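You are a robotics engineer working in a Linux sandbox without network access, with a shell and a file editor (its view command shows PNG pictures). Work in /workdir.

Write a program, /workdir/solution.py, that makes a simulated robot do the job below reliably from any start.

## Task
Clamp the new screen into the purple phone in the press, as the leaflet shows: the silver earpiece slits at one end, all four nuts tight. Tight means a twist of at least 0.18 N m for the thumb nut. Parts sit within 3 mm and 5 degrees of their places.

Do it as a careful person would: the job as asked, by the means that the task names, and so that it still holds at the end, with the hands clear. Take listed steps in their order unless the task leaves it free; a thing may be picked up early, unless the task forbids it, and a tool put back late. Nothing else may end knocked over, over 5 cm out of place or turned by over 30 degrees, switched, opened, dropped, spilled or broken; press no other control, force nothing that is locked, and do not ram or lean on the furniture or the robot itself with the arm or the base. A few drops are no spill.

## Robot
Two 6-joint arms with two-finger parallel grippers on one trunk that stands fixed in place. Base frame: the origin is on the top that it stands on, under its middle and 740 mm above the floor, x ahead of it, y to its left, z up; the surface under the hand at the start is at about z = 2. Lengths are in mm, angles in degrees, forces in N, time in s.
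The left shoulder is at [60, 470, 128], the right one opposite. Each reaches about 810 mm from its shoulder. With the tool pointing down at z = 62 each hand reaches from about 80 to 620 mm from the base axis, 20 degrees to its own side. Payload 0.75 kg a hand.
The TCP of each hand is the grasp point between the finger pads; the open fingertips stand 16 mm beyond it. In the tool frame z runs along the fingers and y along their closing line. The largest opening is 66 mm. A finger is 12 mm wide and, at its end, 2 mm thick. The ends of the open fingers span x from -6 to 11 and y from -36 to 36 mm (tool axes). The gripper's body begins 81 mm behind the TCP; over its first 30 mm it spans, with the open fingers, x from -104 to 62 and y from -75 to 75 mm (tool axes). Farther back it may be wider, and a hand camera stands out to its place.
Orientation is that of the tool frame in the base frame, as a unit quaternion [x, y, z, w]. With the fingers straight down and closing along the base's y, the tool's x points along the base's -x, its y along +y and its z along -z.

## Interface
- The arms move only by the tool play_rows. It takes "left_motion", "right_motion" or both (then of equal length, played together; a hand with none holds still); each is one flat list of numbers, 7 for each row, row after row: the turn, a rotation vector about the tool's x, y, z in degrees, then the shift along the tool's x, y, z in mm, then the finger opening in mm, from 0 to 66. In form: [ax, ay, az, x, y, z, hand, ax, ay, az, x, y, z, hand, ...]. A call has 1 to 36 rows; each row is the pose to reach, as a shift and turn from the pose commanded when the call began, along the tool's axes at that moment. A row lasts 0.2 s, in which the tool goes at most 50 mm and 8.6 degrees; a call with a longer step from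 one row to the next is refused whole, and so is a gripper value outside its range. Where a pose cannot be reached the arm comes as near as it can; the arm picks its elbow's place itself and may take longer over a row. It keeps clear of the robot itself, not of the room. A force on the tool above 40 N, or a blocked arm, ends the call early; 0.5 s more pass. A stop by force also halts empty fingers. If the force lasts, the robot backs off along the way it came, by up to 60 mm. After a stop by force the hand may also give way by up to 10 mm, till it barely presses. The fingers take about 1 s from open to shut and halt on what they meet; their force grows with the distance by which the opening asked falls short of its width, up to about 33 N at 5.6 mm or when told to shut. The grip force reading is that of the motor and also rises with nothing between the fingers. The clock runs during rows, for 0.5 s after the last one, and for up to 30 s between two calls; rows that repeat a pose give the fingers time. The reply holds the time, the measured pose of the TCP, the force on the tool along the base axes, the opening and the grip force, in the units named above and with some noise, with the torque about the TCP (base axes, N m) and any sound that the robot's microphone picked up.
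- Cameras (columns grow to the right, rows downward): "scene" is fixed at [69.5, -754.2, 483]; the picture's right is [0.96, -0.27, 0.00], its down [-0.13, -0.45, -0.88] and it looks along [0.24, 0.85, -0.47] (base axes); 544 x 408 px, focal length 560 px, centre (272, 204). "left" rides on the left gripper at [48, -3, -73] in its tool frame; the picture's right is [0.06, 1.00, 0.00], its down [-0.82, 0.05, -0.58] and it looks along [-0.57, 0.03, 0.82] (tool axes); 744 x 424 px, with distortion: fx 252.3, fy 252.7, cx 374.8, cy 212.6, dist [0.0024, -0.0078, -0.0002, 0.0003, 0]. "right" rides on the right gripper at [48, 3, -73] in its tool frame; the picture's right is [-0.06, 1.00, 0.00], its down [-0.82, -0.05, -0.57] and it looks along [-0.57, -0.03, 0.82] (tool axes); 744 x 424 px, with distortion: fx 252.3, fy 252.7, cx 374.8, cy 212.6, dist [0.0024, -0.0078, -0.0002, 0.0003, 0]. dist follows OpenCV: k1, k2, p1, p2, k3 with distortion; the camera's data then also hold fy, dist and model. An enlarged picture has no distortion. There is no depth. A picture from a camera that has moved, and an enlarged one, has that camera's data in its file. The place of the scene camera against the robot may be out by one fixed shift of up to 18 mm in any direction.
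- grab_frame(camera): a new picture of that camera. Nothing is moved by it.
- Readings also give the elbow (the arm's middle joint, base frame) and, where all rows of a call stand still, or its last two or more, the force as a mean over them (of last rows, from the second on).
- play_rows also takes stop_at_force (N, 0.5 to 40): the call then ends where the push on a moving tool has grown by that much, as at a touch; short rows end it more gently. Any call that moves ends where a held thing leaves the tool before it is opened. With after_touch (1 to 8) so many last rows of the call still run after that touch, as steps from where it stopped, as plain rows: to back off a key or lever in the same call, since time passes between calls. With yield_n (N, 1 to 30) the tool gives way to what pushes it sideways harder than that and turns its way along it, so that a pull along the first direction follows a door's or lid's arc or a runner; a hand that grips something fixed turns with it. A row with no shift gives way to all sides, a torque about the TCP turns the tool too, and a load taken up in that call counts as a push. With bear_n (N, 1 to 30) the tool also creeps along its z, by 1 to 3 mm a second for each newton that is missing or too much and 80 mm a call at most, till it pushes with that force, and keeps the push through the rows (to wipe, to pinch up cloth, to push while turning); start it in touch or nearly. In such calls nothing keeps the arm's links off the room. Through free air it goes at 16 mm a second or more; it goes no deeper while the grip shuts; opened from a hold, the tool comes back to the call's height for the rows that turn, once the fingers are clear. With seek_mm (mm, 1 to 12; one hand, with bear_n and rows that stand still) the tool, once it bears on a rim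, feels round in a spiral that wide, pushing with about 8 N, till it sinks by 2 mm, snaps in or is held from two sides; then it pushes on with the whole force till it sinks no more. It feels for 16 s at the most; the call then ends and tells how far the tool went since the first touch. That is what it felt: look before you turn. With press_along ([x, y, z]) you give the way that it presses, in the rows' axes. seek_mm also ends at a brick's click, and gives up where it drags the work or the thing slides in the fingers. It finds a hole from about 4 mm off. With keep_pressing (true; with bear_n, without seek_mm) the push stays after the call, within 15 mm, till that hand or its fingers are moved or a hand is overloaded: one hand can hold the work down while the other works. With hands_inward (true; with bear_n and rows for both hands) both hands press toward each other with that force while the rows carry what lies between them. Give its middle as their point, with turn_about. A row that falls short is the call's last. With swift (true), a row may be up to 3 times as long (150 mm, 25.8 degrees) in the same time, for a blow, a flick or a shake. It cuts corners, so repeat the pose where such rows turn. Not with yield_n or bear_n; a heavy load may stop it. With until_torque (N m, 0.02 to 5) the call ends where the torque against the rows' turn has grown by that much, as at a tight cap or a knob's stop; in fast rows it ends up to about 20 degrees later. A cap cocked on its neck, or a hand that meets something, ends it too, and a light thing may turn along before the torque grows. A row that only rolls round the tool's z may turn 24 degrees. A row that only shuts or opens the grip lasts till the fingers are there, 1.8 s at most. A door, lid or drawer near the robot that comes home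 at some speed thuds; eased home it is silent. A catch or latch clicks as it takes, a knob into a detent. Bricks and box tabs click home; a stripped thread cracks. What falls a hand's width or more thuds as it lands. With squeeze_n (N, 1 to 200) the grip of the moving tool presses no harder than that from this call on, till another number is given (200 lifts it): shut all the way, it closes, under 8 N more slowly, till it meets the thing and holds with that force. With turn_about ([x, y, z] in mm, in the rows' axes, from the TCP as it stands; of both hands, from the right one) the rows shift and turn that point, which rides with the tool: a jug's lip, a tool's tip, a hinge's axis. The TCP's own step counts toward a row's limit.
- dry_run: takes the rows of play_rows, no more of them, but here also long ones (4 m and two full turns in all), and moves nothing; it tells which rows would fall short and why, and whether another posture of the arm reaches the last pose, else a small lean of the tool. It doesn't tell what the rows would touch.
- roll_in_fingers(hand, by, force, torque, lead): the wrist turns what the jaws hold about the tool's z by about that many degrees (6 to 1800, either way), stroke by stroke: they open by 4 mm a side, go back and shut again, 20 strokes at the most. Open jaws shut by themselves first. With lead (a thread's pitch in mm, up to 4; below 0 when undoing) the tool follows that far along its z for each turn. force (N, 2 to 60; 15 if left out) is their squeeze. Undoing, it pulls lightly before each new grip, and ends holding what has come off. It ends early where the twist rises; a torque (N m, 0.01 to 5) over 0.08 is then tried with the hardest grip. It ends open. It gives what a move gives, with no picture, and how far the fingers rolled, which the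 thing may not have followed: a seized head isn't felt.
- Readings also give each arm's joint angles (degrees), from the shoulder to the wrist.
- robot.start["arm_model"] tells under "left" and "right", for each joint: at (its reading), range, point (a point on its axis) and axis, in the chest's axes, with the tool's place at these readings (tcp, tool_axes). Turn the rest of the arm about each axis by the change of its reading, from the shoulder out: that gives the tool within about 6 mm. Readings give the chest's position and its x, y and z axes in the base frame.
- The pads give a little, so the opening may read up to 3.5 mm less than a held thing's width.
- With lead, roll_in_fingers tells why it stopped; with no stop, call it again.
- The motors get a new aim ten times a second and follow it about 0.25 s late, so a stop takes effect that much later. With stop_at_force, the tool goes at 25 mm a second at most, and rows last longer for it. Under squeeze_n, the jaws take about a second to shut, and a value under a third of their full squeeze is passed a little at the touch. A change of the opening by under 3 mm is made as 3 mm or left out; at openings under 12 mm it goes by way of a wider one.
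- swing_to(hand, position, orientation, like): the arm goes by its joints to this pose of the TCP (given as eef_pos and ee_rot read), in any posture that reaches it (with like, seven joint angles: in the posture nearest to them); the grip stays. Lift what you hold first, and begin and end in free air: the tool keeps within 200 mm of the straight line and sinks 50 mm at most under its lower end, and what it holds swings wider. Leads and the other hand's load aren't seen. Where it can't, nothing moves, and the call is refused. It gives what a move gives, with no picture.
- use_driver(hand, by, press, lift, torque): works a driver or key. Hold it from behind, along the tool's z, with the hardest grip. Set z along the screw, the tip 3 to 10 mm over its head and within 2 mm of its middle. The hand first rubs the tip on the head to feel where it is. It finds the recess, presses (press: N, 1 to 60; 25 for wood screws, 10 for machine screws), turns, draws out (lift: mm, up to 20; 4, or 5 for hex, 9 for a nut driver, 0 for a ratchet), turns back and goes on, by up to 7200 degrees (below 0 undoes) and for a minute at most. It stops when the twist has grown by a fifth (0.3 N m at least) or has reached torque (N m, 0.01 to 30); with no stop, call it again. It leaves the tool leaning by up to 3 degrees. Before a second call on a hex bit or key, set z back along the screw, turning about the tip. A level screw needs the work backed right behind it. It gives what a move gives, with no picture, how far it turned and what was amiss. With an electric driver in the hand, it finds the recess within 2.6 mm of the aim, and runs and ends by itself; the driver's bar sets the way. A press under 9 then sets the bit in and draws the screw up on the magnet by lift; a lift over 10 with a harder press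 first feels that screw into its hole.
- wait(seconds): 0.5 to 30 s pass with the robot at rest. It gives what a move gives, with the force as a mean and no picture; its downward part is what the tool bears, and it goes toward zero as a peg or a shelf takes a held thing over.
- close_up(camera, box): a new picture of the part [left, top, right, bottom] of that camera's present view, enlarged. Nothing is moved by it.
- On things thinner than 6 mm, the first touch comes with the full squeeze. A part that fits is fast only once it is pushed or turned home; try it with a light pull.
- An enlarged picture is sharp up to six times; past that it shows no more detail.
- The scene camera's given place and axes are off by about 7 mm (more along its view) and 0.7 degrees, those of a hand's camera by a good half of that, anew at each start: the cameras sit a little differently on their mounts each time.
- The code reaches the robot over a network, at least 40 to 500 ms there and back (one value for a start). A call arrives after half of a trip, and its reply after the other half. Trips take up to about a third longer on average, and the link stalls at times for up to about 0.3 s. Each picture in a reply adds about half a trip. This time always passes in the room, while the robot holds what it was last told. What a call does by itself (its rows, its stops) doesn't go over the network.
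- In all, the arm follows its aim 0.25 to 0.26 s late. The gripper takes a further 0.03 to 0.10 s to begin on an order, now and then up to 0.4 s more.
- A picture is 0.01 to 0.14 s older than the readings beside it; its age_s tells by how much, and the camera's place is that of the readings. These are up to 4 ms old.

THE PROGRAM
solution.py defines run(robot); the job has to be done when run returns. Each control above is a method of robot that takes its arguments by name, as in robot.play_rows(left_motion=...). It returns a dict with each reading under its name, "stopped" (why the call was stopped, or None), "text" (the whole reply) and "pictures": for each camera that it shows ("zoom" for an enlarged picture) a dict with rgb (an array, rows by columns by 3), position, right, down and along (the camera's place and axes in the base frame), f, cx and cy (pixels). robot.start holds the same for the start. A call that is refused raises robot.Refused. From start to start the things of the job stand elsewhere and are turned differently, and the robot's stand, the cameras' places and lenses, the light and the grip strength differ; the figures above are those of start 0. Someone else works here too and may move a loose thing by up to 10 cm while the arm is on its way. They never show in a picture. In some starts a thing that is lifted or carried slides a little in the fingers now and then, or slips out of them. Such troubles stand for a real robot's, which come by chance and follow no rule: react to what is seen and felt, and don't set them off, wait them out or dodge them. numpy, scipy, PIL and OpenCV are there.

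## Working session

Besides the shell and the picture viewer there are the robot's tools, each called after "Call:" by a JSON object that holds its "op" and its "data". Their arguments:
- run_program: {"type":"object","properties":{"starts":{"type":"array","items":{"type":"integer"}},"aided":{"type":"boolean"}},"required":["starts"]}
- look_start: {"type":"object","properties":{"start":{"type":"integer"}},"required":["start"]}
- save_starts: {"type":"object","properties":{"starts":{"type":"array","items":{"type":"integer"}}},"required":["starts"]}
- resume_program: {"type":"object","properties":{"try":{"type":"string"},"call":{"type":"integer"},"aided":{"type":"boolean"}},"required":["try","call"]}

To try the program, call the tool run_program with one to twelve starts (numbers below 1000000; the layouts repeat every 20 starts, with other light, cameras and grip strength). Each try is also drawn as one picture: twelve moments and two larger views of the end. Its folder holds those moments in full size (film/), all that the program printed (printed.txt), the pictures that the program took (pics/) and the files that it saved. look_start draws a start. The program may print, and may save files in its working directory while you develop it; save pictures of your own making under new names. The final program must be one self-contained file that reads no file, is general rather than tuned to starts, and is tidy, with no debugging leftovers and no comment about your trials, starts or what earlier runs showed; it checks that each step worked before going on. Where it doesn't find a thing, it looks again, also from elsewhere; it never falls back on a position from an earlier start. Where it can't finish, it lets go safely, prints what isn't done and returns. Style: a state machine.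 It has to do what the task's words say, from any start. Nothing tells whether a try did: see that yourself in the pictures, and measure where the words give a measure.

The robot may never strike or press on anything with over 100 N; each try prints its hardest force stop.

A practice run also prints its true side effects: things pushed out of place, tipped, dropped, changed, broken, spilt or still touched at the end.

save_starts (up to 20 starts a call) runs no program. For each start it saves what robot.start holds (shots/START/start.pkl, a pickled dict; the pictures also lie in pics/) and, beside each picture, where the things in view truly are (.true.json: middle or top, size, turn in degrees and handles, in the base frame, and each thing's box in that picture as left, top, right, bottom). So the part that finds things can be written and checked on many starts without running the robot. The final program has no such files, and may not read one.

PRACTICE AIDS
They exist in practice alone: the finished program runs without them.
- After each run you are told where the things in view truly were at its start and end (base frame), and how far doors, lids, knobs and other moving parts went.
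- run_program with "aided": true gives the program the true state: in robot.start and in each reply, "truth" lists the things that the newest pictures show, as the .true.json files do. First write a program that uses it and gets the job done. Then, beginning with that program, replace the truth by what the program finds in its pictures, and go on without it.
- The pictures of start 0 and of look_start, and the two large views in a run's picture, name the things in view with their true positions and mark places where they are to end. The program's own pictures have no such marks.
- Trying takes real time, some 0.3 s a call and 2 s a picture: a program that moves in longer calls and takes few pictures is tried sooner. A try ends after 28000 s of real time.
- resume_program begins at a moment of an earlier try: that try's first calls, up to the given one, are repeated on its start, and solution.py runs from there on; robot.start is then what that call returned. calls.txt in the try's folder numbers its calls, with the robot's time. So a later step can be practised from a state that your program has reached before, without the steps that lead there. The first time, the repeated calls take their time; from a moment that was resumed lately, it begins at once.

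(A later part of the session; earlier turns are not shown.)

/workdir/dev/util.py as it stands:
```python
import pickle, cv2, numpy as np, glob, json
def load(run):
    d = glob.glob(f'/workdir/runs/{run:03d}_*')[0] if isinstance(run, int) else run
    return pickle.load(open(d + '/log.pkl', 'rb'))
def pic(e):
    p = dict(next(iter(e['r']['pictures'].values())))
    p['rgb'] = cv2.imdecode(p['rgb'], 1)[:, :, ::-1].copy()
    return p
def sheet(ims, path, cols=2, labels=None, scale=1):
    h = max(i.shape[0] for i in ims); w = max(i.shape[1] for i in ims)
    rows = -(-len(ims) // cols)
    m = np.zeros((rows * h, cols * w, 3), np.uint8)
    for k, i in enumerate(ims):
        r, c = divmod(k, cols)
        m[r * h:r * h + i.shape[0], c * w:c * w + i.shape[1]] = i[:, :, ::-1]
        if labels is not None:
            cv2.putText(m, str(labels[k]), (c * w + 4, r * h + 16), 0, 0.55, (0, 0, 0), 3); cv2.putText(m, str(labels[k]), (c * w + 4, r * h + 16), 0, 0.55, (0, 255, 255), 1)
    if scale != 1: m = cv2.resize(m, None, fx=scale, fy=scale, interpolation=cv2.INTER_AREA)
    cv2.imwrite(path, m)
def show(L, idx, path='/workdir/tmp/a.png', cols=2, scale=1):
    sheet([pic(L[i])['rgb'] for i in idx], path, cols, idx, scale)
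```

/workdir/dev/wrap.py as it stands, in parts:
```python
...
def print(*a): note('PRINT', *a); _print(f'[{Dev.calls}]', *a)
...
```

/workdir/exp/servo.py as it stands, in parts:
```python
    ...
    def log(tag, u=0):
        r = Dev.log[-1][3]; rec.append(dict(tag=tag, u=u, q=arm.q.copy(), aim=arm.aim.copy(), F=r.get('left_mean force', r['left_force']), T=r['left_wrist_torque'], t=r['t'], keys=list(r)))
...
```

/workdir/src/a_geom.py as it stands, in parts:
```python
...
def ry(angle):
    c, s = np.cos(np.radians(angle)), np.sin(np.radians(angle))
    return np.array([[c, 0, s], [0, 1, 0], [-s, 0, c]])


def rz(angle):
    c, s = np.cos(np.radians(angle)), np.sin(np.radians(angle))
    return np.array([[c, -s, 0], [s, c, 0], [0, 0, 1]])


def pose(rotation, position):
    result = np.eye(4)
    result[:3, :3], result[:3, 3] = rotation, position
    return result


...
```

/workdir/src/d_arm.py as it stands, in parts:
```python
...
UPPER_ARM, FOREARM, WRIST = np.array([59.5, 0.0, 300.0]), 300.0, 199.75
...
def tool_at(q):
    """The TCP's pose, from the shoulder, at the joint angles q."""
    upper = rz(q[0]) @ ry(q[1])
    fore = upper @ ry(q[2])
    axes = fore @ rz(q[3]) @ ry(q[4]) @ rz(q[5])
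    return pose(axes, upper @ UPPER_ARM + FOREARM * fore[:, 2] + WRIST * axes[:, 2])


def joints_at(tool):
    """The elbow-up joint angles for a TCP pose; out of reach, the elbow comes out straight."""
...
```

```bash
cd /workdir/dev; cat ../runs/008_start0/pics/091_left.json; echo; cat > t_read.py <<'E'
from lib import *
D=pickle.load(open('../runs/008_start0/dev.pkl','rb')); log={c:(n,k,r) for c,n,k,r in D['log']}
print(log[89][2]['text'][:1500])
for s in D['shots']:
    c=s['call']
    if log[c-1][0]!='play_rows': continue
    r=log[c-1][2]; h=s['arm']; sh=np.array([60,470*(1 if h=='left' else -1),128.]); q=s['q']
    if h+'_motion' not in log[c-1][1]: continue
    el=sh+rz(q[0])@ry(q[1])@UPPER_ARM; T=tool_at(q); ja=np.array(r[h+'_joint angles'])
    qq=joints_at(pose(Rotation.from_quat(r[h+'_ee_rot']).as_matrix(), r[h+'_eef_pos']-sh))
    print(h[0],q.round(),'el',r[h+'_elbow']-el,'tcp',r[h+'_eef_pos']-sh-T[:3,3],'ja',ja[[0,1,3,4,5,6]]*[-1 if h=='left' else 1,1,1,1,1,1]-q,'qq',qq-q, r['chest position'])
E
python3 t_read.py | cut -c1-260
```

```text
t: 163.6
left_eef_pos: [275.7, 93.9, 78.3]
left_ee_rot: [0.696, 0.717, -0.033, 0.023]
left_force: [0.0, -0.9, -0.4]
left_wrist_torque: [-0.02, -0.03, 0.02]
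left_grip_width: 26.4
left_grasp_force: 18.8
left_joint angles: [58.8, 17.3, 0.0, 96.1, 3.3, 63.2, -31.0]
left_elbow: [136.2, 345.0, 397.0]
right_eef_pos: [352.7, -477.1, 250.9]
right_ee_rot: [-0.04, 0.999, -0.009, -0.016]
right_force: [1.1, 0.0, -0.3]
right_wrist_torque: [0.04, -0.08, -0.01]
right_grip_width: 13.8
right_grasp_force: 0.2
right_joint angles: [-0.7, -11.3, 0.0, 98.1, -1.1, 95.0, -5.4]
right_elbow: [59.9, -470.0, 434.0]
left joints allow a turn about the tool's z of: [140.0, -200.0]
chest position: [-0.0, -0.1, 128.0]
chest axes: [[1.0, 0.0, 0.0], [0.0, 1.0, 0.0], [0.0, 0.0, 1.0]]
l [  0. -11.  97.   0.  94.   0.] el [ 0.22 -0.2   0.06] tcp [ 0.43 -0.36 -0.15] ja [-0.04  0.1  -0.03 -0.04  0.04 -0.01] qq [-0.04  0.05 -0.02 -0.04 -0.08 -0.03] [-0.0, -0.1, 128.0]
r [ -0. -11.  97.   0.  94.  -0.] el [-0.35  0.01  0.06] tcp [-0.39  0.86  0.04] ja [ 0.13 -0.02  0.09 -0.02 -0.02  0.01] qq [ 0.18 -0.09  0.08 -0.02 -0.02  0.19] [-0.0, -0.1, 128.0]
l [-65. -17.  99.  -0.  88.  -0.] el [-0.15  0.43 -0.2 ] tcp [0.49 0.16 0.08] ja [0.06 0.04 0.01 0.01 0.03 0.36] qq [ 0.07  0.02 -0.04  0.03  0.03  0.1 ] [-0.0, -0.1, 128.0]
l [-66. -17. 125.  -3.  44.  -0.] el [-0.39 -0.52  0.63] tcp [ 0.46  0.06 -0.16] ja [0.05 0.05 0.03 6.23 0.06 0.8 ] qq [ 0.08 -0.    0.06 -0.03 -0.13  0.1 ] [-0.0, -0.1, 128.0]
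l [-95.   7.  95.  18.  73. -89.] el [ 0.59 -0.26 -0.32] tcp [ 0.51  0.19 -0.08] ja [  0.09  -0.01   0.05 -36.82  -0.13 178.27] qq [ 0.05 -0.09  0.15  0.06 -0.15  0.03] [-0.0, -0.1, 128.0]
l [ -75.   39.   41.    2.  101. -133.] el [ 0.47  0.02 -0.09] tcp [ 0.99 -0.6   0.16] ja [  0.04   0.05  -0.09  -3.58  -0.08 265.15] qq [ 0.08  0.2  -0.38  0.01  0.09  0.12] [-0.0, -0.1, 128.0]
l [-67.   7.  97.  -3.  65.  -1.] el [ 0.38  0.46 -0.42] tcp [ 0.4   0.41 -0.15] ja [ 0.05 -0.02 -0.01  5.79  0.05  1.15] qq [0.05 0.   0.01 0.06 0.05 0.04] [-0.0, -0.1, 128.0]
l [-40.   7.  95. -23.  73.  86.] el [-0.21 -0.34 -0.13] tcp [ 0.97  0.2  -0.06] ja [   0.03    0.01   -0.04   45.56   -0.07 -171.69] qq [ 0.07  0.08 -0.12  0.1   0.01  0.03] [-0.0, -0.1, 128.0]
l [-59.  39.  33.  -6. 107. 131.] el [ 0.5   0.5  -0.38] tcp [ 1.13  0.17 -0.09] ja [   0.01    0.02    0.01   11.56   -0.12 -263.05] qq [ 0.03  0.02 -0.04  0.23 -0.08  0.18] [-0.0, -0.1, 128.0]
r [69. -2. 83.  0. 88. -0.] el [-0.14  0.75 -0.57] tcp [-0.33  0.21 -0.12] ja [ 0.1   0.01 -0.05 -0.15  0.11 -0.03] qq [ 0.11  0.04 -0.03 -0.09  0.04  0.07] [-0.0, -0.1, 128.0]
r [ 69. -21. 129.  -1.  48.  -5.] el [-0.07  0.52 -0.37] tcp [-0.35  0.26 -0.44] ja [ 0.17  0.03 -0.07 -0.2   0.06  0.13] qq [ 0.14  0.06  0.04 -0.13 -0.08  0.17] [-0.0, -0.1, 128.0]
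r [ 94.  18.  80. -22.  80.  78.] el [0.36 0.77 0.09] tcp [-0.5   0.67  0.08] ja [ 0.06  0.18 -0.14  0.05  0.07 -0.07] qq [ 0.05  0.13 -0.21  0.02  0.08 -0.04] [-0.0, -0.1, 128.0]
r [ 77.  41.  39.  -6. 105. 127.] el [-0.56  0.36 -0.94] tcp [ 0.07  0.97 -0.19] ja [-0.01  0.16 -0.31 -0.01  0.05 -0.1 ] qq [ 0.03  0.3  -0.52 -0.04  0.17 -0.07] [-0.0, -0.1, 128.0]
r [69. 19. 80. -1. 74. -5.] el [ 0.04  0.19 -0.5 ] tcp [-0.47  0.24 -0.19] ja [ 0.15  0.01 -0.08 -0.1   0.14 -0.02] qq [ 0.12  0.03 -0.01 -0.13  0.    0.08] [-0.0, -0.1, 128.0]
r [ 46.  19.  79.  18.  81. -86.] el [-0.14  0.4  -0.25] tcp [-0.15  0.06 -0.41] ja [ 0.15 -0.01  0.14 -0.25 -0.15  0.03] qq [ 0.06  0.02  0.02 -0.11 -0.02 -0.07] [-0.0, -0.1, 128.0]
r [  62.   41.   31.    2.  112. -136.] el [-0.32 -0.2  -0.44] tcp [ 0.61  0.36 -0.19] ja [ 0.08  0.03 -0.1  -0.23 -0.1  -0.14] qq [ 0.02  0.25 -0.42 -0.16  0.15 -0.1 ] [-0.0, -0.1, 128.0]
l [-48. -24. 110.  -3.  91.   0.] el [ 0.52  0.03 -0.09] tcp [0.7  0.09 0.15] ja [ 0.09  0.04 -0.04  6.78  0.05 -1.07] qq [ 0.09  0.06 -0.08  0.06 -0.   -0.01] [-0.0, -0.1, 128.0]
l [-30.  -2.  89.  -3.  91.   1.] el [ 0.74 -0.14 -0.01] tcp [ 0.53 -0.14  0.12] ja [ 0.03  0.06 -0.13  5.59  0.   -1.57] qq [ 0.02  0.06 -0.09  0.   -0.03 -0.03] [-0.0, -0.1, 128.0]
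l [-47.  24.  51.  -3. 102.   0.] el [-0.1  -0.49  0.23] tcp [ 0.7   0.02 -0.08] ja [ 0.03  0.   -0.03  6.64  0.   -0.25] qq [ 0.03  0.16 -0.24  0.07  0.12  0.09] [-0.0, -0.1, 128.0]
r [ 49.  34.  34.  -1. 112.  -5.] el [-0.14  0.45  0.21] tcp [-0.44  0.21 -0.27] ja [ 0.04 -0.03  0.02 -0.11  0.01 -0.03] qq [ 0.1  -0.08  0.2  -0.11 -0.1   0.1 ] [-0.0, -0.1, 128.0]
r [38.  7. 78. -1. 97. -5.] el [ 0.12 -0.05  0.19] tcp [-0.36  0.42 -0.01] ja [ 0.06  0.02  0.05 -0.05  0.02 -0.04] qq [ 0.08 -0.    0.01 -0.01  0.    0.08] [-0.0, -0.1, 128.0]
l [-48.  -0. 123.  -4.  56.   1.] el [ 0.64 -0.22 -0.44] tcp [ 0.41  0.05 -0.01] ja [ 0.06  0.03 -0.1   7.07  0.03 -2.34] qq [ 0.03  0.05 -0.06  0.05  0.02  0.05] [-0.0, -0.1, 128.0]
l [-49.   3. 126.  -3.  48.   1.] el [0.03 0.21 0.18] tcp [-0.11  0.67 -0.22] ja [ 0.08  0.01  0.06  6.21  0.17 -2.3 ] qq [ 0.01  0.    0.04  0.12  0.08 -0.04] [-0.0, -0.1, 128.0]
l [-59.  17.  96.  -3.  63.  31.] el [ 0.76 -0.1   0.21] tcp [ 0.8   0.31 -0.36] ja [  0.07   0.02   0.     6.73  -0.01 -61.87] qq [ 0.08  0.02  0.05  0.07 -0.12  0.07] [-0.0, -0.1, 128.0]
l [-59.  19.  97.  -4.  60.  31.] el [ 0.57 -0.48 -0.15] tcp [ 0.56  0.03 -0.01] ja [  0.05   0.05   0.02   8.37   0.06 -62.57] qq [-0.02  0.04 -0.08  0.22  0.03 -0.13] [-0.0, -0.1, 128.0]
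l [-59.  19.  96.  -4.  62.  31.] el [ 0.03 -0.16 -0.55] tcp [ 0.42  0.42 -0.11] ja [  0.02   0.04   0.01   7.28   0.05 -62.57] qq [ 0.08  0.02 -0.01 -0.    0.05  0.02] [-0.0, -0.1, 128.0]cat: ../runs/008_start0/pics/091_left.json: No such file or directory
```

```bash
cd /workdir && ls -la . src dev exp && wc -l src/*.py && cat build.py && cat dev/wrap.py
```

```text
.:
total 124
drwxr-xr-x 10 agent agent  4096 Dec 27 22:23 .
drwxr-xr-x 22 root  root   4096 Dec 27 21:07 ..
-rw-r--r--  1 agent agent  1027 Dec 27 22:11 build.py
drwxr-xr-x  2 agent agent  4096 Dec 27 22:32 dev
drwxr-xr-x  2 agent agent  4096 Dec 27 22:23 exp
drwxr-xr-x  2 agent agent  4096 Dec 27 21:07 pics
drwxr-xr-x 17 agent agent  4096 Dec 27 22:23 runs
drwxr-xr-x 22 agent agent  4096 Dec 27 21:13 shots
-rw-r--r--  1 agent agent 79135 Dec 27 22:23 solution.py
drwxr-xr-x  2 agent agent  4096 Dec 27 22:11 src
drwxr-xr-x  3 agent agent  4096 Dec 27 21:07 start0
drwxr-xr-x  2 agent agent  4096 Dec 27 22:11 tmp

dev:
total 152
drwxr-xr-x  2 agent agent 4096 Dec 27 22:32 .
drwxr-xr-x 10 agent agent 4096 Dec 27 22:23 ..
-rw-r--r--  1 agent agent 2401 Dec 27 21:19 base0.py
-rw-r--r--  1 agent agent 4646 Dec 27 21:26 base1.py
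-rw-r--r--  1 agent agent 7721 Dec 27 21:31 fitdev.py
-rw-r--r--  1 agent agent 3629 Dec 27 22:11 lib.py
-rw-r--r--  1 agent agent  834 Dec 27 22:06 t_arm.py
-rw-r--r--  1 agent agent  964 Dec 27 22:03 t_base.py
-rw-r--r--  1 agent agent 2095 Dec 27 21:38 t_cal1.py
-rw-r--r--  1 agent agent 3323 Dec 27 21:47 t_cal2.py
-rw-r--r--  1 agent agent 3996 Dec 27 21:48 t_cal3.py
-rw-r--r--  1 agent agent  899 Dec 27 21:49 t_cal4.py
-rw-r--r--  1 agent agent 1579 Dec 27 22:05 t_col.py
-rw-r--r--  1 agent agent 1168 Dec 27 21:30 t_db.py
-rw-r--r--  1 agent agent 1407 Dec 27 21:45 t_fing.py
-rw-r--r--  1 agent agent  889 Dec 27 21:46 t_fing2.py
-rw-r--r--  1 agent agent 2798 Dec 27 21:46 t_fing3.py
-rw-r--r--  1 agent agent 1505 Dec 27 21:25 t_fk.py
-rw-r--r--  1 agent agent 1085 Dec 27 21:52 t_obst.py
-rw-r--r--  1 agent agent 2284 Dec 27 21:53 t_obst2.py
-rw-r--r--  1 agent agent 3579 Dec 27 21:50 t_parts.py
-rw-r--r--  1 agent agent 2640 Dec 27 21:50 t_parts2.py
-rw-r--r--  1 agent agent 2079 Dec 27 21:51 t_parts3.py
-rw-r--r--  1 agent agent 1697 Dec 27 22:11 t_plan.py
-rw-r--r--  1 agent agent  400 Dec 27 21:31 t_press0.py
-rw-r--r--  1 agent agent 1511 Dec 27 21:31 t_press1.py
-rw-r--r--  1 agent agent  807 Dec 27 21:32 t_press2.py
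-rw-r--r--  1 agent agent 1483 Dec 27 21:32 t_press3.py
-rw-r--r--  1 agent agent  509 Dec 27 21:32 t_press4.py
-rw-r--r--  1 agent agent  717 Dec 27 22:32 t_read.py
-rw-r--r--  1 agent agent  518 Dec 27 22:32 t_servo.py
-rw-r--r--  1 agent agent 1464 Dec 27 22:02 t_station.py
-rw-r--r--  1 agent agent 1278 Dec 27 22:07 t_survey.py
-rw-r--r--  1 agent agent 1134 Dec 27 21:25 util.py
-rw-r--r--  1 agent agent 5331 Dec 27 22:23 wrap.py

exp:
total 12
drwxr-xr-x  2 agent agent 4096 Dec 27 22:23 .
drwxr-xr-x 10 agent agent 4096 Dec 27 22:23 ..
-rw-r--r--  1 agent agent 1208 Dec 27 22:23 servo.py

src:
total 88
drwxr-xr-x  2 agent agent  4096 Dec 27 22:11 .
drwxr-xr-x 10 agent agent  4096 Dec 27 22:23 ..
-rw-r--r--  1 agent agent  2685 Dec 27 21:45 a_geom.py
-rw-r--r--  1 agent agent  4353 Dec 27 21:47 b_shapes.py
-rw-r--r--  1 agent agent 10324 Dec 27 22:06 c_vision.py
-rw-r--r--  1 agent agent 12724 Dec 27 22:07 d_arm.py
-rw-r--r--  1 agent agent  7211 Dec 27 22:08 e_parts.py
-rw-r--r--  1 agent agent  9476 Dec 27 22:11 f_bench.py
-rw-r--r--  1 agent agent  5102 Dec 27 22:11 g_plan.py
-rw-r--r--  1 agent agent  9949 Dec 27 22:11 h_job.py
   96 src/a_geom.py
   86 src/b_shapes.py
  191 src/c_vision.py
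  252 src/d_arm.py
  152 src/e_parts.py
  176 src/f_bench.py
   97 src/g_plan.py
  212 src/h_job.py
 1262 total
"""build.py [final] | [resume RUN CALL STATE] [set 'python code'] [exp file]"""
import sys, glob, pickle, base64, zlib
src = '\n\n'.join(open(f).read().rstrip('\n') + '\n' for f in sorted(glob.glob('/workdir/src/*.py')))
a = sys.argv[1:]
if a[:1] != ['final']:
    settings = ''
    while a:
        if a[0] == 'resume':
            d = glob.glob(f'/workdir/runs/{a[1]}*')[0]; cps = pickle.load(open(d + '/dev.pkl', 'rb'))['cps']
            key = next(k for k in cps if k[0] == int(a[2]) and (k[1] == a[3] or not any(j == (int(a[2]), a[3]) for j in cps)))
            settings += f'RESUME = ({key[0]}, {a[3]!r}, {base64.b64encode(zlib.compress(cps[key]))!r})\n'; print(d, key); a = a[4:]
        elif a[0] == 'set': settings += a[1] + '\n'; a = a[2:]
        elif a[0] == 'exp': settings += open(a[1]).read() + '\n'; a = a[2:]
    src += open('/workdir/dev/wrap.py').read().replace('#SETTINGS', settings)
compile(src, 'solution.py', 'exec'); open('/workdir/solution.py', 'w').write(src); print(len(src.splitlines()), 'lines')

# ======================================================================= DEV WRAPPER
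import pickle, io, time, base64, zlib, traceback, sys
np.set_printoptions(precision=2, suppress=True, linewidth=220)
class Dev:
    calls = 0; log = []; lines = []; shots = []; robot = None; t = 0; cps = {}; truth = {}; job = None
def note(*a): Dev.lines.append(f'[{Dev.calls} {Dev.t:.0f}] ' + ' '.join(str(x) for x in a))
_print = print
def print(*a): note('PRINT', *a); _print(f'[{Dev.calls}]', *a)
class Proxy:
    def __init__(s, robot): s._r = robot; s.start = robot.start; s.Refused = robot.Refused
    def __getattr__(s, name):
        f = getattr(s._r, name)
        def g(**kw):
            try: r = f(**kw)
            except s.Refused as e: note('REFUSED', name, e); raise
            Dev.calls += 1; Dev.t = r.get('t', Dev.t) or Dev.t
            odd = {k: v for k, v in r.items() if not k.startswith(('left_', 'right_', 'chest', 'text', 'pictures', 'truth')) and k not in ('t', 'taken') and v is not None and 'joints allow' not in k and 'cx and cy' not in k}
            if odd: note('ODD', name, odd)
            Dev.log.append((Dev.calls, name, kw, {k: v for k, v in r.items() if k not in ('pictures',)}))
            return r
        return g
def shape_name(shape): return next((k.name for k in LEAFLET_ORDER if k.shape is shape), 'press' if shape is PRESS else 'other')
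class Pk(pickle.Pickler):
    def persistent_id(s, o):
        if isinstance(o, Proxy): return 'robot'
        if isinstance(o, Kind): return 'kind:' + o.name
        if isinstance(o, type) and o.__module__ == Job.__module__: return 'class:' + o.__name__
class Up(pickle.Unpickler):
    def persistent_load(s, p):
        return Dev.robot if p == 'robot' else globals()[p[6:]] if p.startswith('class:') else next(k for k in LEAFLET_ORDER if k.name == p[5:])
def freeze(o):
    b = io.BytesIO(); Pk(b).dump(o); return b.getvalue()
def patch(cls, name, after=None, before=None):
    f = getattr(cls, name)
    def g(self, *a, **k):
        st = before(self, *a, **k) if before else None
        r = f(self, *a, **k)
        if after: after(self, r, st, *a, **k)
        return r
    g.__name__ = name; setattr(cls, name, g)
def _shot(arm, shot, st, *a, **k):
    shot.rec = dict(call=Dev.calls, arm=arm.name, gain=arm.gain.copy(), camera=shot.camera, hand=arm.hand, q=arm.q, mask=cv2.imencode('.png', shot.masked)[1], fits=[]); Dev.shots.append(shot.rec)
def _fit(fit, r, st, shots, shape, guess, spread, *a, **k):
    for s in shots:
        if hasattr(s, 'rec'): s.rec['camera'] = s.camera; s.rec['solids'] = s.solids; s.rec['fits'].append((shape_name(shape), fit.frame, fit.quality, fit.count, guess, spread))
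    if shape is PRESS: note('  press', f'q{fit.quality:.2f} n{fit.count}', gap_between(fit.frame, Dev.job.bench.press), 'sd', fit.spread)
_locate = locate
def locate(shot, kind, guess, *a, **k):
    fit = _locate(shot, kind, guess, *a, **k); note('  locate', kind.name, f'q{fit.quality:.2f} n{fit.count}', fit.frame[:3, 3], 'gap', gap_between(fit.frame, guess), f'tilt {tilt_of(fit.frame):.1f}'); return fit
def _follow(arm, r, q0, path, *a, **k):
    last = Dev.log[-1][3]
    note('  move', arm.name[0], len(path), 'to', arm.hand[:3, 3].round(1), 'dq', (path[-1] - q0).round(1), 'miss', gap_between(arm.hand, arm.hand_at(path[-1])), 'F', last[arm.name + '_force'], 'w', arm.width)
    Dev.log[-1][3]['follow'] = dict(arm=arm.name, q0=q0, path=np.array(path), q=arm.q, bias=arm.bias.copy(), friction=arm.friction.copy(), a=a, k=k)
patch(Arm, 'shoot', _shot); patch(Fit, '__init__', _fit); patch(Arm, 'follow', _follow, lambda arm, *a, **k: arm.q.copy())
patch(Arm, 'set_fingers', lambda arm, r, st, *a, **k: note('  fingers', a, k, 'w', arm.width, 'grip', Dev.log[-1][3][arm.name + '_grasp_force']))
def _state(name):
    def before(job):
        c = job.carry
        note('STATE', name, *((c.part.kind.name, c.arm.name, 'place', c.place, f'cost {c.cost:.1f}', 'lean', round(180 - tilt_of(c.grip)), 'hand yaw', round(yaw_of(job.bench.press @ c.goal @ c.grip @ pose(ry(180), (0, 0, 0))))) if name == 'approach' else ()))
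        Dev.cps[(Dev.calls, name)] = freeze(job)
        if STOP_AT and STOP_AT(job, name): raise KeyboardInterrupt
    patch(Job, name, None, before)
STOP_AT = None; RESUME = None; EXPERIMENT = None
#SETTINGS
import inspect as _i
for _n in 'prepare measure_arms survey choose approach grasp bring align insert release inspect recover finish start_nut run_down tighten put_down review'.split():
    if hasattr(Job, _n): _state(_n)
def run(robot):
    Dev.robot = Proxy(robot); t0 = time.time()
    try:
        if RESUME:
            Dev.calls, name, blob = RESUME; Dev.job = job = Up(io.BytesIO(zlib.decompress(base64.b64decode(blob)))).load()
            EXPERIMENT(job) if EXPERIMENT else job.run(getattr(job, name))
        else:
            Dev.job = job = Job(Dev.robot); job.run()
    except KeyboardInterrupt: pass
    except Exception: print(traceback.format_exc())
    finally:
        Dev.cps[(Dev.calls, 'end')] = freeze(Dev.job)
        _print('calls', Dev.calls, 'sim', round(Dev.t), 'real', round(time.time() - t0), 'cpu', round(time.process_time()))
        open('notes.txt', 'w').write('\n'.join(Dev.lines) + '\n')
        pickle.dump(dict(log=Dev.log, shots=Dev.shots, cps=Dev.cps), open('dev.pkl', 'wb'))
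```

```bash
cd /workdir && cat src/a_geom.py src/b_shapes.py
```

```text
"""Clamps a new screen into a phone in a screen press, with two arms and their hand cameras.

Lengths are in mm and angles in degrees. A pose is a 4 x 4 matrix. The world frame is the robot's
base frame; a part's frame lies in the middle of its underside (for a corner stop, under its hole).
"""
import itertools

import cv2
import numpy as np
from scipy.spatial.transform import Rotation


# ---------------------------------------------------------------------------------------------
# Geometry
# ---------------------------------------------------------------------------------------------

def rx(angle):
    c, s = np.cos(np.radians(angle)), np.sin(np.radians(angle))
    return np.array([[1, 0, 0], [0, c, -s], [0, s, c]])


def ry(angle):
    c, s = np.cos(np.radians(angle)), np.sin(np.radians(angle))
    return np.array([[c, 0, s], [0, 1, 0], [-s, 0, c]])


def rz(angle):
    c, s = np.cos(np.radians(angle)), np.sin(np.radians(angle))
    return np.array([[c, -s, 0], [s, c, 0], [0, 0, 1]])


def pose(rotation, position):
    result = np.eye(4)
    result[:3, :3], result[:3, 3] = rotation, position
    return result


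def flat(x=0.0, y=0.0, z=0.0, yaw=0.0):
    return pose(rz(yaw), (x, y, z))


def inverse(frame):
    return pose(frame[:3, :3].T, -frame[:3, :3].T @ frame[:3, 3])


def apply(frame, points):
    return np.asarray(points) @ frame[:3, :3].T + frame[:3, 3]


def turn_of(vector):
    return cv2.Rodrigues(np.radians(np.asarray(vector, float)))[0]


def vector_of(rotation):
    return Rotation.from_matrix(rotation).as_rotvec(degrees=True)


def nudged(frame, step):
    """The frame turned about its own origin by step[:3] and shifted by step[3:], in outer axes."""
    return pose(turn_of(step[:3]) @ frame[:3, :3], frame[:3, 3] + step[3:])


def gap_between(frame, other):
    """The step that `nudged` needs to take `other` to `frame`."""
    return np.r_[vector_of(frame[:3, :3] @ other[:3, :3].T), frame[:3, 3] - other[:3, 3]]


def raised(frame, height):
    return flat(z=height) @ frame


def yaw_of(frame):
    return np.degrees(np.arctan2(frame[1, 0] - frame[0, 1], frame[0, 0] + frame[1, 1]))


def tilt_of(frame):
    return np.degrees(np.arccos(np.clip(frame[2, 2], -1, 1)))


def levelled(frame):
    return flat(*frame[:3, 3], yaw_of(frame))


def wrapped(angle, period=360.0):
    return (angle + period / 2) % period - period / 2


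def unit(vectors):
    return vectors / (np.linalg.norm(vectors, axis=-1, keepdims=True) + 1e-12)


def hand_down(position, yaw, lean=0.0):
    """Tool pose with the fingers down and the camera looking toward yaw; lean tips the fingers that way."""
    return pose(rz(yaw) @ ry(180 - lean), position)


# ---------------------------------------------------------------------------------------------
# Shapes: the edges that a camera can see of a thing, and the solids that hide what lies behind
# ---------------------------------------------------------------------------------------------

UP = np.array([0.0, 0.0, 1.0])


def rounded(length, width, radius, centre=(0, 0), steps=4):
    """Outline of a rectangle with round corners, counter-clockwise."""
    corners = []
    for k, (sx, sy) in enumerate(((1, 1), (-1, 1), (-1, -1), (1, -1))):
        for angle in np.radians(90 * k + np.linspace(0, 90, steps + 1 if radius else 1)):
            corners.append((sx * (length / 2 - radius) + radius * np.cos(angle),
                            sy * (width / 2 - radius) + radius * np.sin(angle)))
    return np.array(corners) + centre


def polygon(radius, sides, centre=(0, 0)):
    """Outline of a regular polygon with a flat side facing x."""
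    angles = (np.arange(sides) + 0.5) * 2 * np.pi / sides
    return radius * np.c_[np.cos(angles), np.sin(angles)] + centre


class Shape:
    """Edge points, each with the normals of its two faces, and convex solids."""

    def __init__(self, middle=(0, 0, 0)):
        self.middle = np.array(middle, float)
        self.points, self.tangents, self.faces = np.zeros((0, 3)), np.zeros((0, 3)), np.zeros((0, 2, 3))
        self.line, self.rim_only, self.group = np.zeros(0, bool), np.zeros(0, bool), np.zeros(0, 'U8')
        self.solids = []

    def edge(self, start, end, faces, spacing, group='', line=False, rim_only=False):
        start, end = np.array(start, float), np.array(end, float)
        count = max(1, int(np.linalg.norm(end - start) / spacing))
        shares = (np.arange(count) + 0.5) / count
        self.points = np.r_[self.points, start + shares[:, None] * (end - start)]
        self.tangents = np.r_[self.tangents, [unit(end - start)] * count]
        self.faces = np.r_[self.faces, [faces] * count]
        self.line = np.r_[self.line, [line] * count]
        self.rim_only = np.r_[self.rim_only, [rim_only] * count]
        self.group = np.r_[self.group, [group] * count]
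        return self

    def ring(self, outline, height, spacing, kind='top', group=''):
        """Edges round an outline: the 'top' or 'foot' of a prism, a 'mark' on a face or a drawn 'line'."""
        for a, b in zip(outline, np.roll(outline, -1, 0)):
            if np.linalg.norm(b - a) > 0.01:
                side = unit(np.array([b[1] - a[1], a[0] - b[0], 0]))
                faces = {'top': (UP, side), 'foot': (side, side)}.get(kind, (UP, UP))
                self.edge((*a, height), (*b, height), faces, spacing, group or kind, line=kind == 'line')
        return self

    def walls(self, outline, bottom, top, spacing, group='wall'):
        """The upright edges of a prism, which count where they are its outline in the picture."""
        sides = np.roll(outline, -1, 0) - outline
        normals = unit(np.c_[sides[:, 1], -sides[:, 0], 0 * sides[:, 0]])
        for corner, faces in zip(outline, zip(np.roll(normals, 1, 0), normals)):
            self.edge((*corner, bottom), (*corner, top), faces, spacing, group, rim_only=True)
        return self

    def solid(self, outline, bottom, top):
        sides = np.roll(outline, -1, 0) - outline
        normals = unit(np.c_[sides[:, 1], -sides[:, 0], 0 * sides[:, 0]])
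        offsets = (normals[:, :2] * outline).sum(1)
        self.solids.append((np.r_[normals, [UP, -UP]], np.r_[offsets, top, -bottom] - 0.05))
        return self

    def prism(self, outline, bottom, top, spacing):
        return self.ring(outline, top, spacing).ring(outline, bottom, spacing, 'foot').solid(outline, bottom, top)

    @property
    def radius(self):
        return np.linalg.norm(self.points - self.middle, axis=1).max()

    def visible_from(self, eye):
        facing = np.einsum('nfk,nk->nf', self.faces, unit(eye - self.points))
        seen = np.where(self.rim_only, facing[:, 0] * facing[:, 1] < 0, facing.max(1) > 0.08)
        seen[seen] = ~hidden(self.points[seen], eye, self.solids)
        return seen

    def solids_at(self, frame, margin=0.0):
        turned = [(normals @ frame[:3, :3].T, offsets) for normals, offsets in self.solids]
        return [(normals, offsets + normals @ frame[:3, 3] + margin) for normals, offsets in turned]
```

```bash
cd /workdir && cat src/d_arm.py
```

```text
# ---------------------------------------------------------------------------------------------
# The arms. A hand's frame has the tool's axes and lies on the roll axis, level with the fingertips.
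# ---------------------------------------------------------------------------------------------

UPPER_ARM, FOREARM, WRIST = np.array([59.5, 0.0, 300.0]), 300.0, 199.75
TIP_BEYOND, TIP_ASIDE, WIDEST = 17.2, 4.2, 66.0
JOINT_LOW, JOINT_HIGH = np.array([-120, -90, 20, -80, 12, -172]), np.array([120, 66, 172, 80, 122, 172])
JOINT_LEVER = np.radians([450, 450, 400, 217, 217, 60])
JOINT_FRICTION = np.array([0.27, 0.6, 0.45, 0.3, 0.2, 0.3])
JOINT_SAG = np.array([0, 0.216, 0.25, 0.3, 0.3, 0])

# What the readings miss: joint offsets, bending under weight, the hand's turn and shift, the base's tilt.
ERROR_SPREAD = np.r_[1.2, 1.2, 1.2, 2.5, 2.5, 2.5, 0.1, 0.1, 0.3, 0.3, 0.4, 0.4, 0.4, 1.2, 1.2, 1.2, 0.3, 0.3]


class Setback(Exception):
    """A step did not work out, and has to be begun anew."""


def tool_at(q):
    """The TCP's pose, from the shoulder, at the joint angles q."""
    upper = rz(q[0]) @ ry(q[1])
    fore = upper @ ry(q[2])
    axes = fore @ rz(q[3]) @ ry(q[4]) @ rz(q[5])
    return pose(axes, upper @ UPPER_ARM + FOREARM * fore[:, 2] + WRIST * axes[:, 2])


def joints_at(tool):
    """The elbow-up joint angles for a TCP pose; out of reach, the elbow comes out straight."""
    wrist, upper = tool[:3, 3] - WRIST * tool[:3, 2], np.linalg.norm(UPPER_ARM)
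    bend = np.arccos(np.clip((wrist @ wrist - upper ** 2 - FOREARM ** 2) / (2 * upper * FOREARM), -1, 1))
    crank = np.arctan2(UPPER_ARM[0], UPPER_ARM[2])
    rise = np.arctan2(np.hypot(*wrist[:2]), wrist[2]) - np.arctan2(np.sin(bend), upper / FOREARM + np.cos(bend))
    q = np.degrees([np.arctan2(wrist[1], wrist[0]), rise - crank, bend + crank])
    rest = (rz(q[0]) @ ry(q[1] + q[2])).T @ tool[:3, :3]
    pitch = np.arccos(np.clip(rest[2, 2], -1, 1))
    return np.r_[q, np.degrees([np.arctan2(rest[1, 2], rest[0, 2]), pitch, np.arctan2(rest[2, 1], -rest[2, 0])])]


def weight_torques(q):
    """The torque in N m that the arm's weight puts on each joint."""
    (s1, sf, s3, s4), (c1, cf, c3, c4) = (f(np.radians([q[1], q[1] + q[2], q[3], q[4]])) for f in (np.sin, np.cos))
    elbow = 3.44 * sf + 0.7 * (cf * c3 * s4 + sf * c4)
    return np.array([0, 0.94 * c1 + 5.85 * s1 + elbow, elbow, -0.7 * sf * s3 * s4, 0.7 * (sf * c3 * c4 + cf * s4), 0])


def read_camera(picture):
    axes = np.c_[picture['right'], picture['down'], picture['along']]
    return pose(Rotation.from_matrix(axes).as_matrix(), picture['position'])


def finger_edges(gap):
    """The fingers' edges that the hand's own camera sees, in the hand's frame."""
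    shape, faces = Shape(), (-UP, -UP)
    for side in (1, -1):
        def spot(x, y, z=0.0):
            return np.array([TIP_ASIDE + x, side * (gap / 2 + y), z])
        shape.edge(spot(4.2, -0.065), spot(-4.2, -0.065), faces, 0.8)
        shape.edge(spot(-5.5, 0, -1.5), spot(-17.33, 3.31, -34), faces, 2.0)
        shape.edge(spot(5.23, 2.28, -1.5), spot(9.35, 12.95, -24), faces, 1.5)
    return shape


class Arm:
    """One arm with its gripper and camera, moved by what is known of its errors and its joints' friction."""

    def __init__(self, robot, name):
        self.robot, self.name = robot, name
        self.side = side = 1 if name == 'left' else -1
        self.shoulder = np.array([60.0, 470.0 * side, 128.0])
        axes = [[0.0593 * side, -0.8174, -0.5729], [0.9982, 0.0491 * side, 0.0332 * side], [0, -0.5739, 0.8189]]
        self.mount = pose(Rotation.from_matrix(axes).as_matrix(), (48, -3 * side, -73))
        self.lens = flat(z=-TIP_BEYOND) @ self.mount
        picture = robot.start['pictures'][name]
        self.focal, self.centre = picture['f'], np.array([picture['cx'], picture['cy']])
        self.half_size = np.array(picture['rgb'].shape[1::-1]) / 2
        self.gain = np.full(3, 170.0 / np.percentile(picture['rgb'], 75))
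        self.errors = np.zeros(len(ERROR_SPREAD))
        self.bias, self.friction = np.zeros(6), JOINT_FRICTION.copy()
        self.read(robot.start)
        self.opening, self.aim = WIDEST, None

    # The model

    def fixings(self, errors):
        base = pose(turn_of((*errors[16:18], 0)), self.shoulder)
        return base, pose(turn_of(errors[10:13]), errors[13:16] + TIP_BEYOND * UP)

    def hand_at(self, q, errors=None):
        errors = self.errors if errors is None else errors
        base, tips = self.fixings(errors)
        return base @ tool_at(q + errors[:6] + np.r_[0, errors[6:10], 0] * weight_torques(q)) @ tips

    def joints_for(self, hand):
        base, tips = self.fixings(self.errors)
        q = joints_at(inverse(base) @ hand @ inverse(tips)) - self.errors[:6]
        return q - np.r_[0, self.errors[6:10], 0] * weight_torques(q)

    def reaches(self, hand):
        q = self.joints_for(hand)
        return ((q > JOINT_LOW) & (q < JOINT_HIGH)).all() and q[2] + self.errors[2] > 15

    @property
    def hand(self):
        return self.hand_at(self.q)

    def read(self, reply):
        axes = Rotation.from_quat(reply[self.name + '_ee_rot']).as_matrix()
        self.q = joints_at(pose(axes, reply[self.name + '_eef_pos'] - self.shoulder))
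        self.width = reply[self.name + '_grip_width']
        return reply

    # Moves

    def resting_aim(self, q):
        """The command under which no joint is urged away from q."""
        return q + self.bias - JOINT_SAG * weight_torques(q)

    def take_aim(self):
        """Commands the present pose anew, so that the pose which rows start from is known."""
        aim = self.resting_aim(self.q)
        tool = flat(*self.shoulder) @ tool_at(aim)
        turn = Rotation.from_matrix(tool[:3, :3]).as_quat()
        self.read(self.robot.swing_to(hand=self.name, position=tool[:3, 3].tolist(), orientation=turn.tolist()))
        self.aim = aim

    def play(self, aims, **options):
        """Commands the joint angles one after the other, a row each."""
        if self.aim is None:
            self.take_aim()
        steps = [self.aim]
        for aim in aims:
            leap = np.abs(gap_between(tool_at(aim), tool_at(steps[-1])))
            parts = int(max(np.linalg.norm(leap[:3]) / 8, np.linalg.norm(leap[3:]) / 46)) + 1
            steps += list(np.linspace(steps[-1], aim, parts + 1)[1:])
        for first in range(1, len(steps), 36):
            shifts = [inverse(tool_at(self.aim)) @ tool_at(aim) for aim in steps[first:first + 36]]
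            rows = np.concatenate([np.r_[vector_of(shift[:3, :3]), shift[:3, 3], self.opening] for shift in shifts])
            reply = self.read(self.robot.play_rows(**{self.name + '_motion': rows.tolist()}, **options))
            self.aim = steps[first + len(shifts) - 1]
            if reply['stopped']:
                self.aim = None
                raise Setback(f'the {self.name} arm was stopped: {reply["stopped"]}')

    def follow(self, path, free=True):
        """Leads the joints along a path against their friction; in free air it learns from the miss."""
        moving = np.abs(np.array(path) - self.q).max(0) * JOINT_LEVER > 0.2
        path = np.where(moving, path, self.q)
        ways = np.sign(np.diff(path, axis=0, prepend=[self.q]))
        aims = [self.resting_aim(q) + way * self.friction for q, way in zip(path, ways)]
        self.play(aims + 2 * aims[-1:] + [self.resting_aim(path[-1])])
        if free:
            miss = np.clip(path[-1] - self.q, -0.4, 0.4) * moving
            self.bias += 0.35 * miss
            self.friction = np.clip(self.friction + 0.2 * miss * ways[-1], 0.3 * JOINT_FRICTION, 2 * JOINT_FRICTION)

    def straight(self, start, end, pace):
        """The joint path of a straight move between two hand poses, pace mm a row."""
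        gap = gap_between(end, start)
        rows = int(max(np.linalg.norm(gap[:3]) / 6, np.linalg.norm(gap[3:]) / pace)) + 1
        return [self.joints_for(nudged(start, gap * share)) for share in np.arange(1, rows + 1) / rows]

    def move(self, hand, pace=15.0, free=True):
        if not self.reaches(hand):
            raise Setback(f'the {self.name} arm cannot reach a pose')
        self.follow(self.straight(self.hand, hand, pace), free)

    def settle(self, hand, within, tries=6):
        """Moves to a pose, and corrects the miss until it is small (in mm, a degree counting as one)."""
        for _ in range(tries):
            if np.linalg.norm(gap_between(hand, self.hand) * (0.6, 0.6, 1, 1, 1, 0.5)) < within:
                break
            self.move(hand)

    def rest(self, rows=1, **options):
        self.play([self.resting_aim(self.q)] * rows, **options)

    def set_fingers(self, opening, **options):
        self.opening = min(opening, WIDEST)
        self.rest(**options)

    # Pictures

    def shoot(self, points=None, gap=None):
        """A picture from the hand's camera, enlarged round some points if given; gap is that of the fingers."""
        if points is None:
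            picture = self.robot.grab_frame(camera=self.name)['pictures'][self.name]
        else:
            local = apply(inverse(self.hand @ self.lens), points)
            pixels = self.focal * local[:, :2] / np.maximum(local[:, 2:], 20) + self.centre
            low, high = (np.clip(end, 0, 2 * self.half_size) for end in (pixels.min(0), pixels.max(0)))
            half = np.clip(max((high - low) / 2 / self.half_size), 1 / 5, 0.99) * self.half_size
            middle = np.clip((low + high) / 2, half, 2 * self.half_size - half)
            box = np.r_[middle - half, middle + half].clip(0).tolist()
            picture = self.robot.close_up(camera=self.name, box=box)['pictures']['zoom']
        self.q = joints_at(flat(*-self.shoulder) @ read_camera(picture) @ inverse(self.mount))
        shot = Shot(picture, self.gain, self.hand @ self.lens)
        if gap != 0:
            self.mask_fingers(shot, self.width if gap is None else gap)
        return shot

    def mask_fingers(self, shot, gap):
        outline = np.array([(6, -0.8, 1), (-6, -0.8, 1), (-20.6, 3.2, -40), (13.3, 21.4, -40), (13.3, 50, -40), (6, 2.4, 1)])
        for side in (1, -1):
            corners = apply(self.hand, (outline + (TIP_ASIDE, gap / 2, 0)) * (1, side, 1))
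            near, far, inner, knee, wide, outer = shot.pixels(corners)
            down, out = 12 * (inner - far), 12 * (wide - knee)
            shot.mask([near, far, far + down, knee + out + down, knee + out, knee, outer])

    def find_fingers(self):
        """Finds where the camera truly sits against the fingertips. Returns whether they were seen well."""
        shape = finger_edges(self.width)
        shot = self.shoot(apply(self.hand, [(0, y, z) for y in (-45, 45) for z in (-20, 20)]), gap=0)
        shot.camera = pose(rx(180), (0, 0, 0)) @ self.lens
        guesses = [pose(rx(180), shot.camera[:3, 2] * depth) for depth in np.arange(-24, 25, 1.5)]
        fits = [Fit([shot], shape, guess, (0.1, 0.1, 0.1, 9, 9, 9))
                for _, guess in match(shot, shape, guesses, 14, 0.5)[:4]]
        best = max(fits, key=lambda fit: fit.count)
        if best.quality > 0.6:
            self.lens = flat(*-(rx(180) @ best.frame[:3, 3])) @ self.lens
        return best.quality > 0.6


def calibrate(arms, sightings, press):
    """Solves for the arms' errors and the press's pose, so that all sightings of the press agree.

    A sighting is (arm, joint angles, the press's pose in the camera's frame, weights of its six misfits).
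    """
    count = len(ERROR_SPREAD)

    def unpack(values):
        errors = {arm.name: values[3 + k * count:3 + (k + 1) * count] for k, arm in enumerate(arms)}
        return flat(*values[:2], press[2, 3], values[2]), errors

    def misfits(values):
        guess, errors = unpack(values)
        return np.concatenate([weights @ gap_between(arm.hand_at(q, errors[arm.name]) @ arm.lens @ seen, guess)
                               for arm, q, seen, weights in sightings])

    values = np.concatenate([[*press[:2, 3], yaw_of(press)]] + [arm.errors for arm in arms])
    prior = np.r_[np.zeros(3), np.tile(ERROR_SPREAD, len(arms)) ** -2]
    for sweep in range(4):
        misfit = misfits(values)
        slopes = np.array([misfits(values + 1e-4 * step) - misfit for step in np.eye(len(values))]).T / 1e-4
        size = np.linalg.norm(misfit.reshape(-1, 6), axis=1)
        trust = np.repeat(1 / (1 + (size / 4) ** 2 * (sweep > 1)), 6)
        normal = slopes.T @ (trust[:, None] * slopes) + np.diag(prior)
        values = values - np.linalg.solve(normal, slopes.T @ (trust * misfit) + prior * values)
    press, errors = unpack(values)
    for arm in arms:
        arm.errors = errors[arm.name]
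    return press
```

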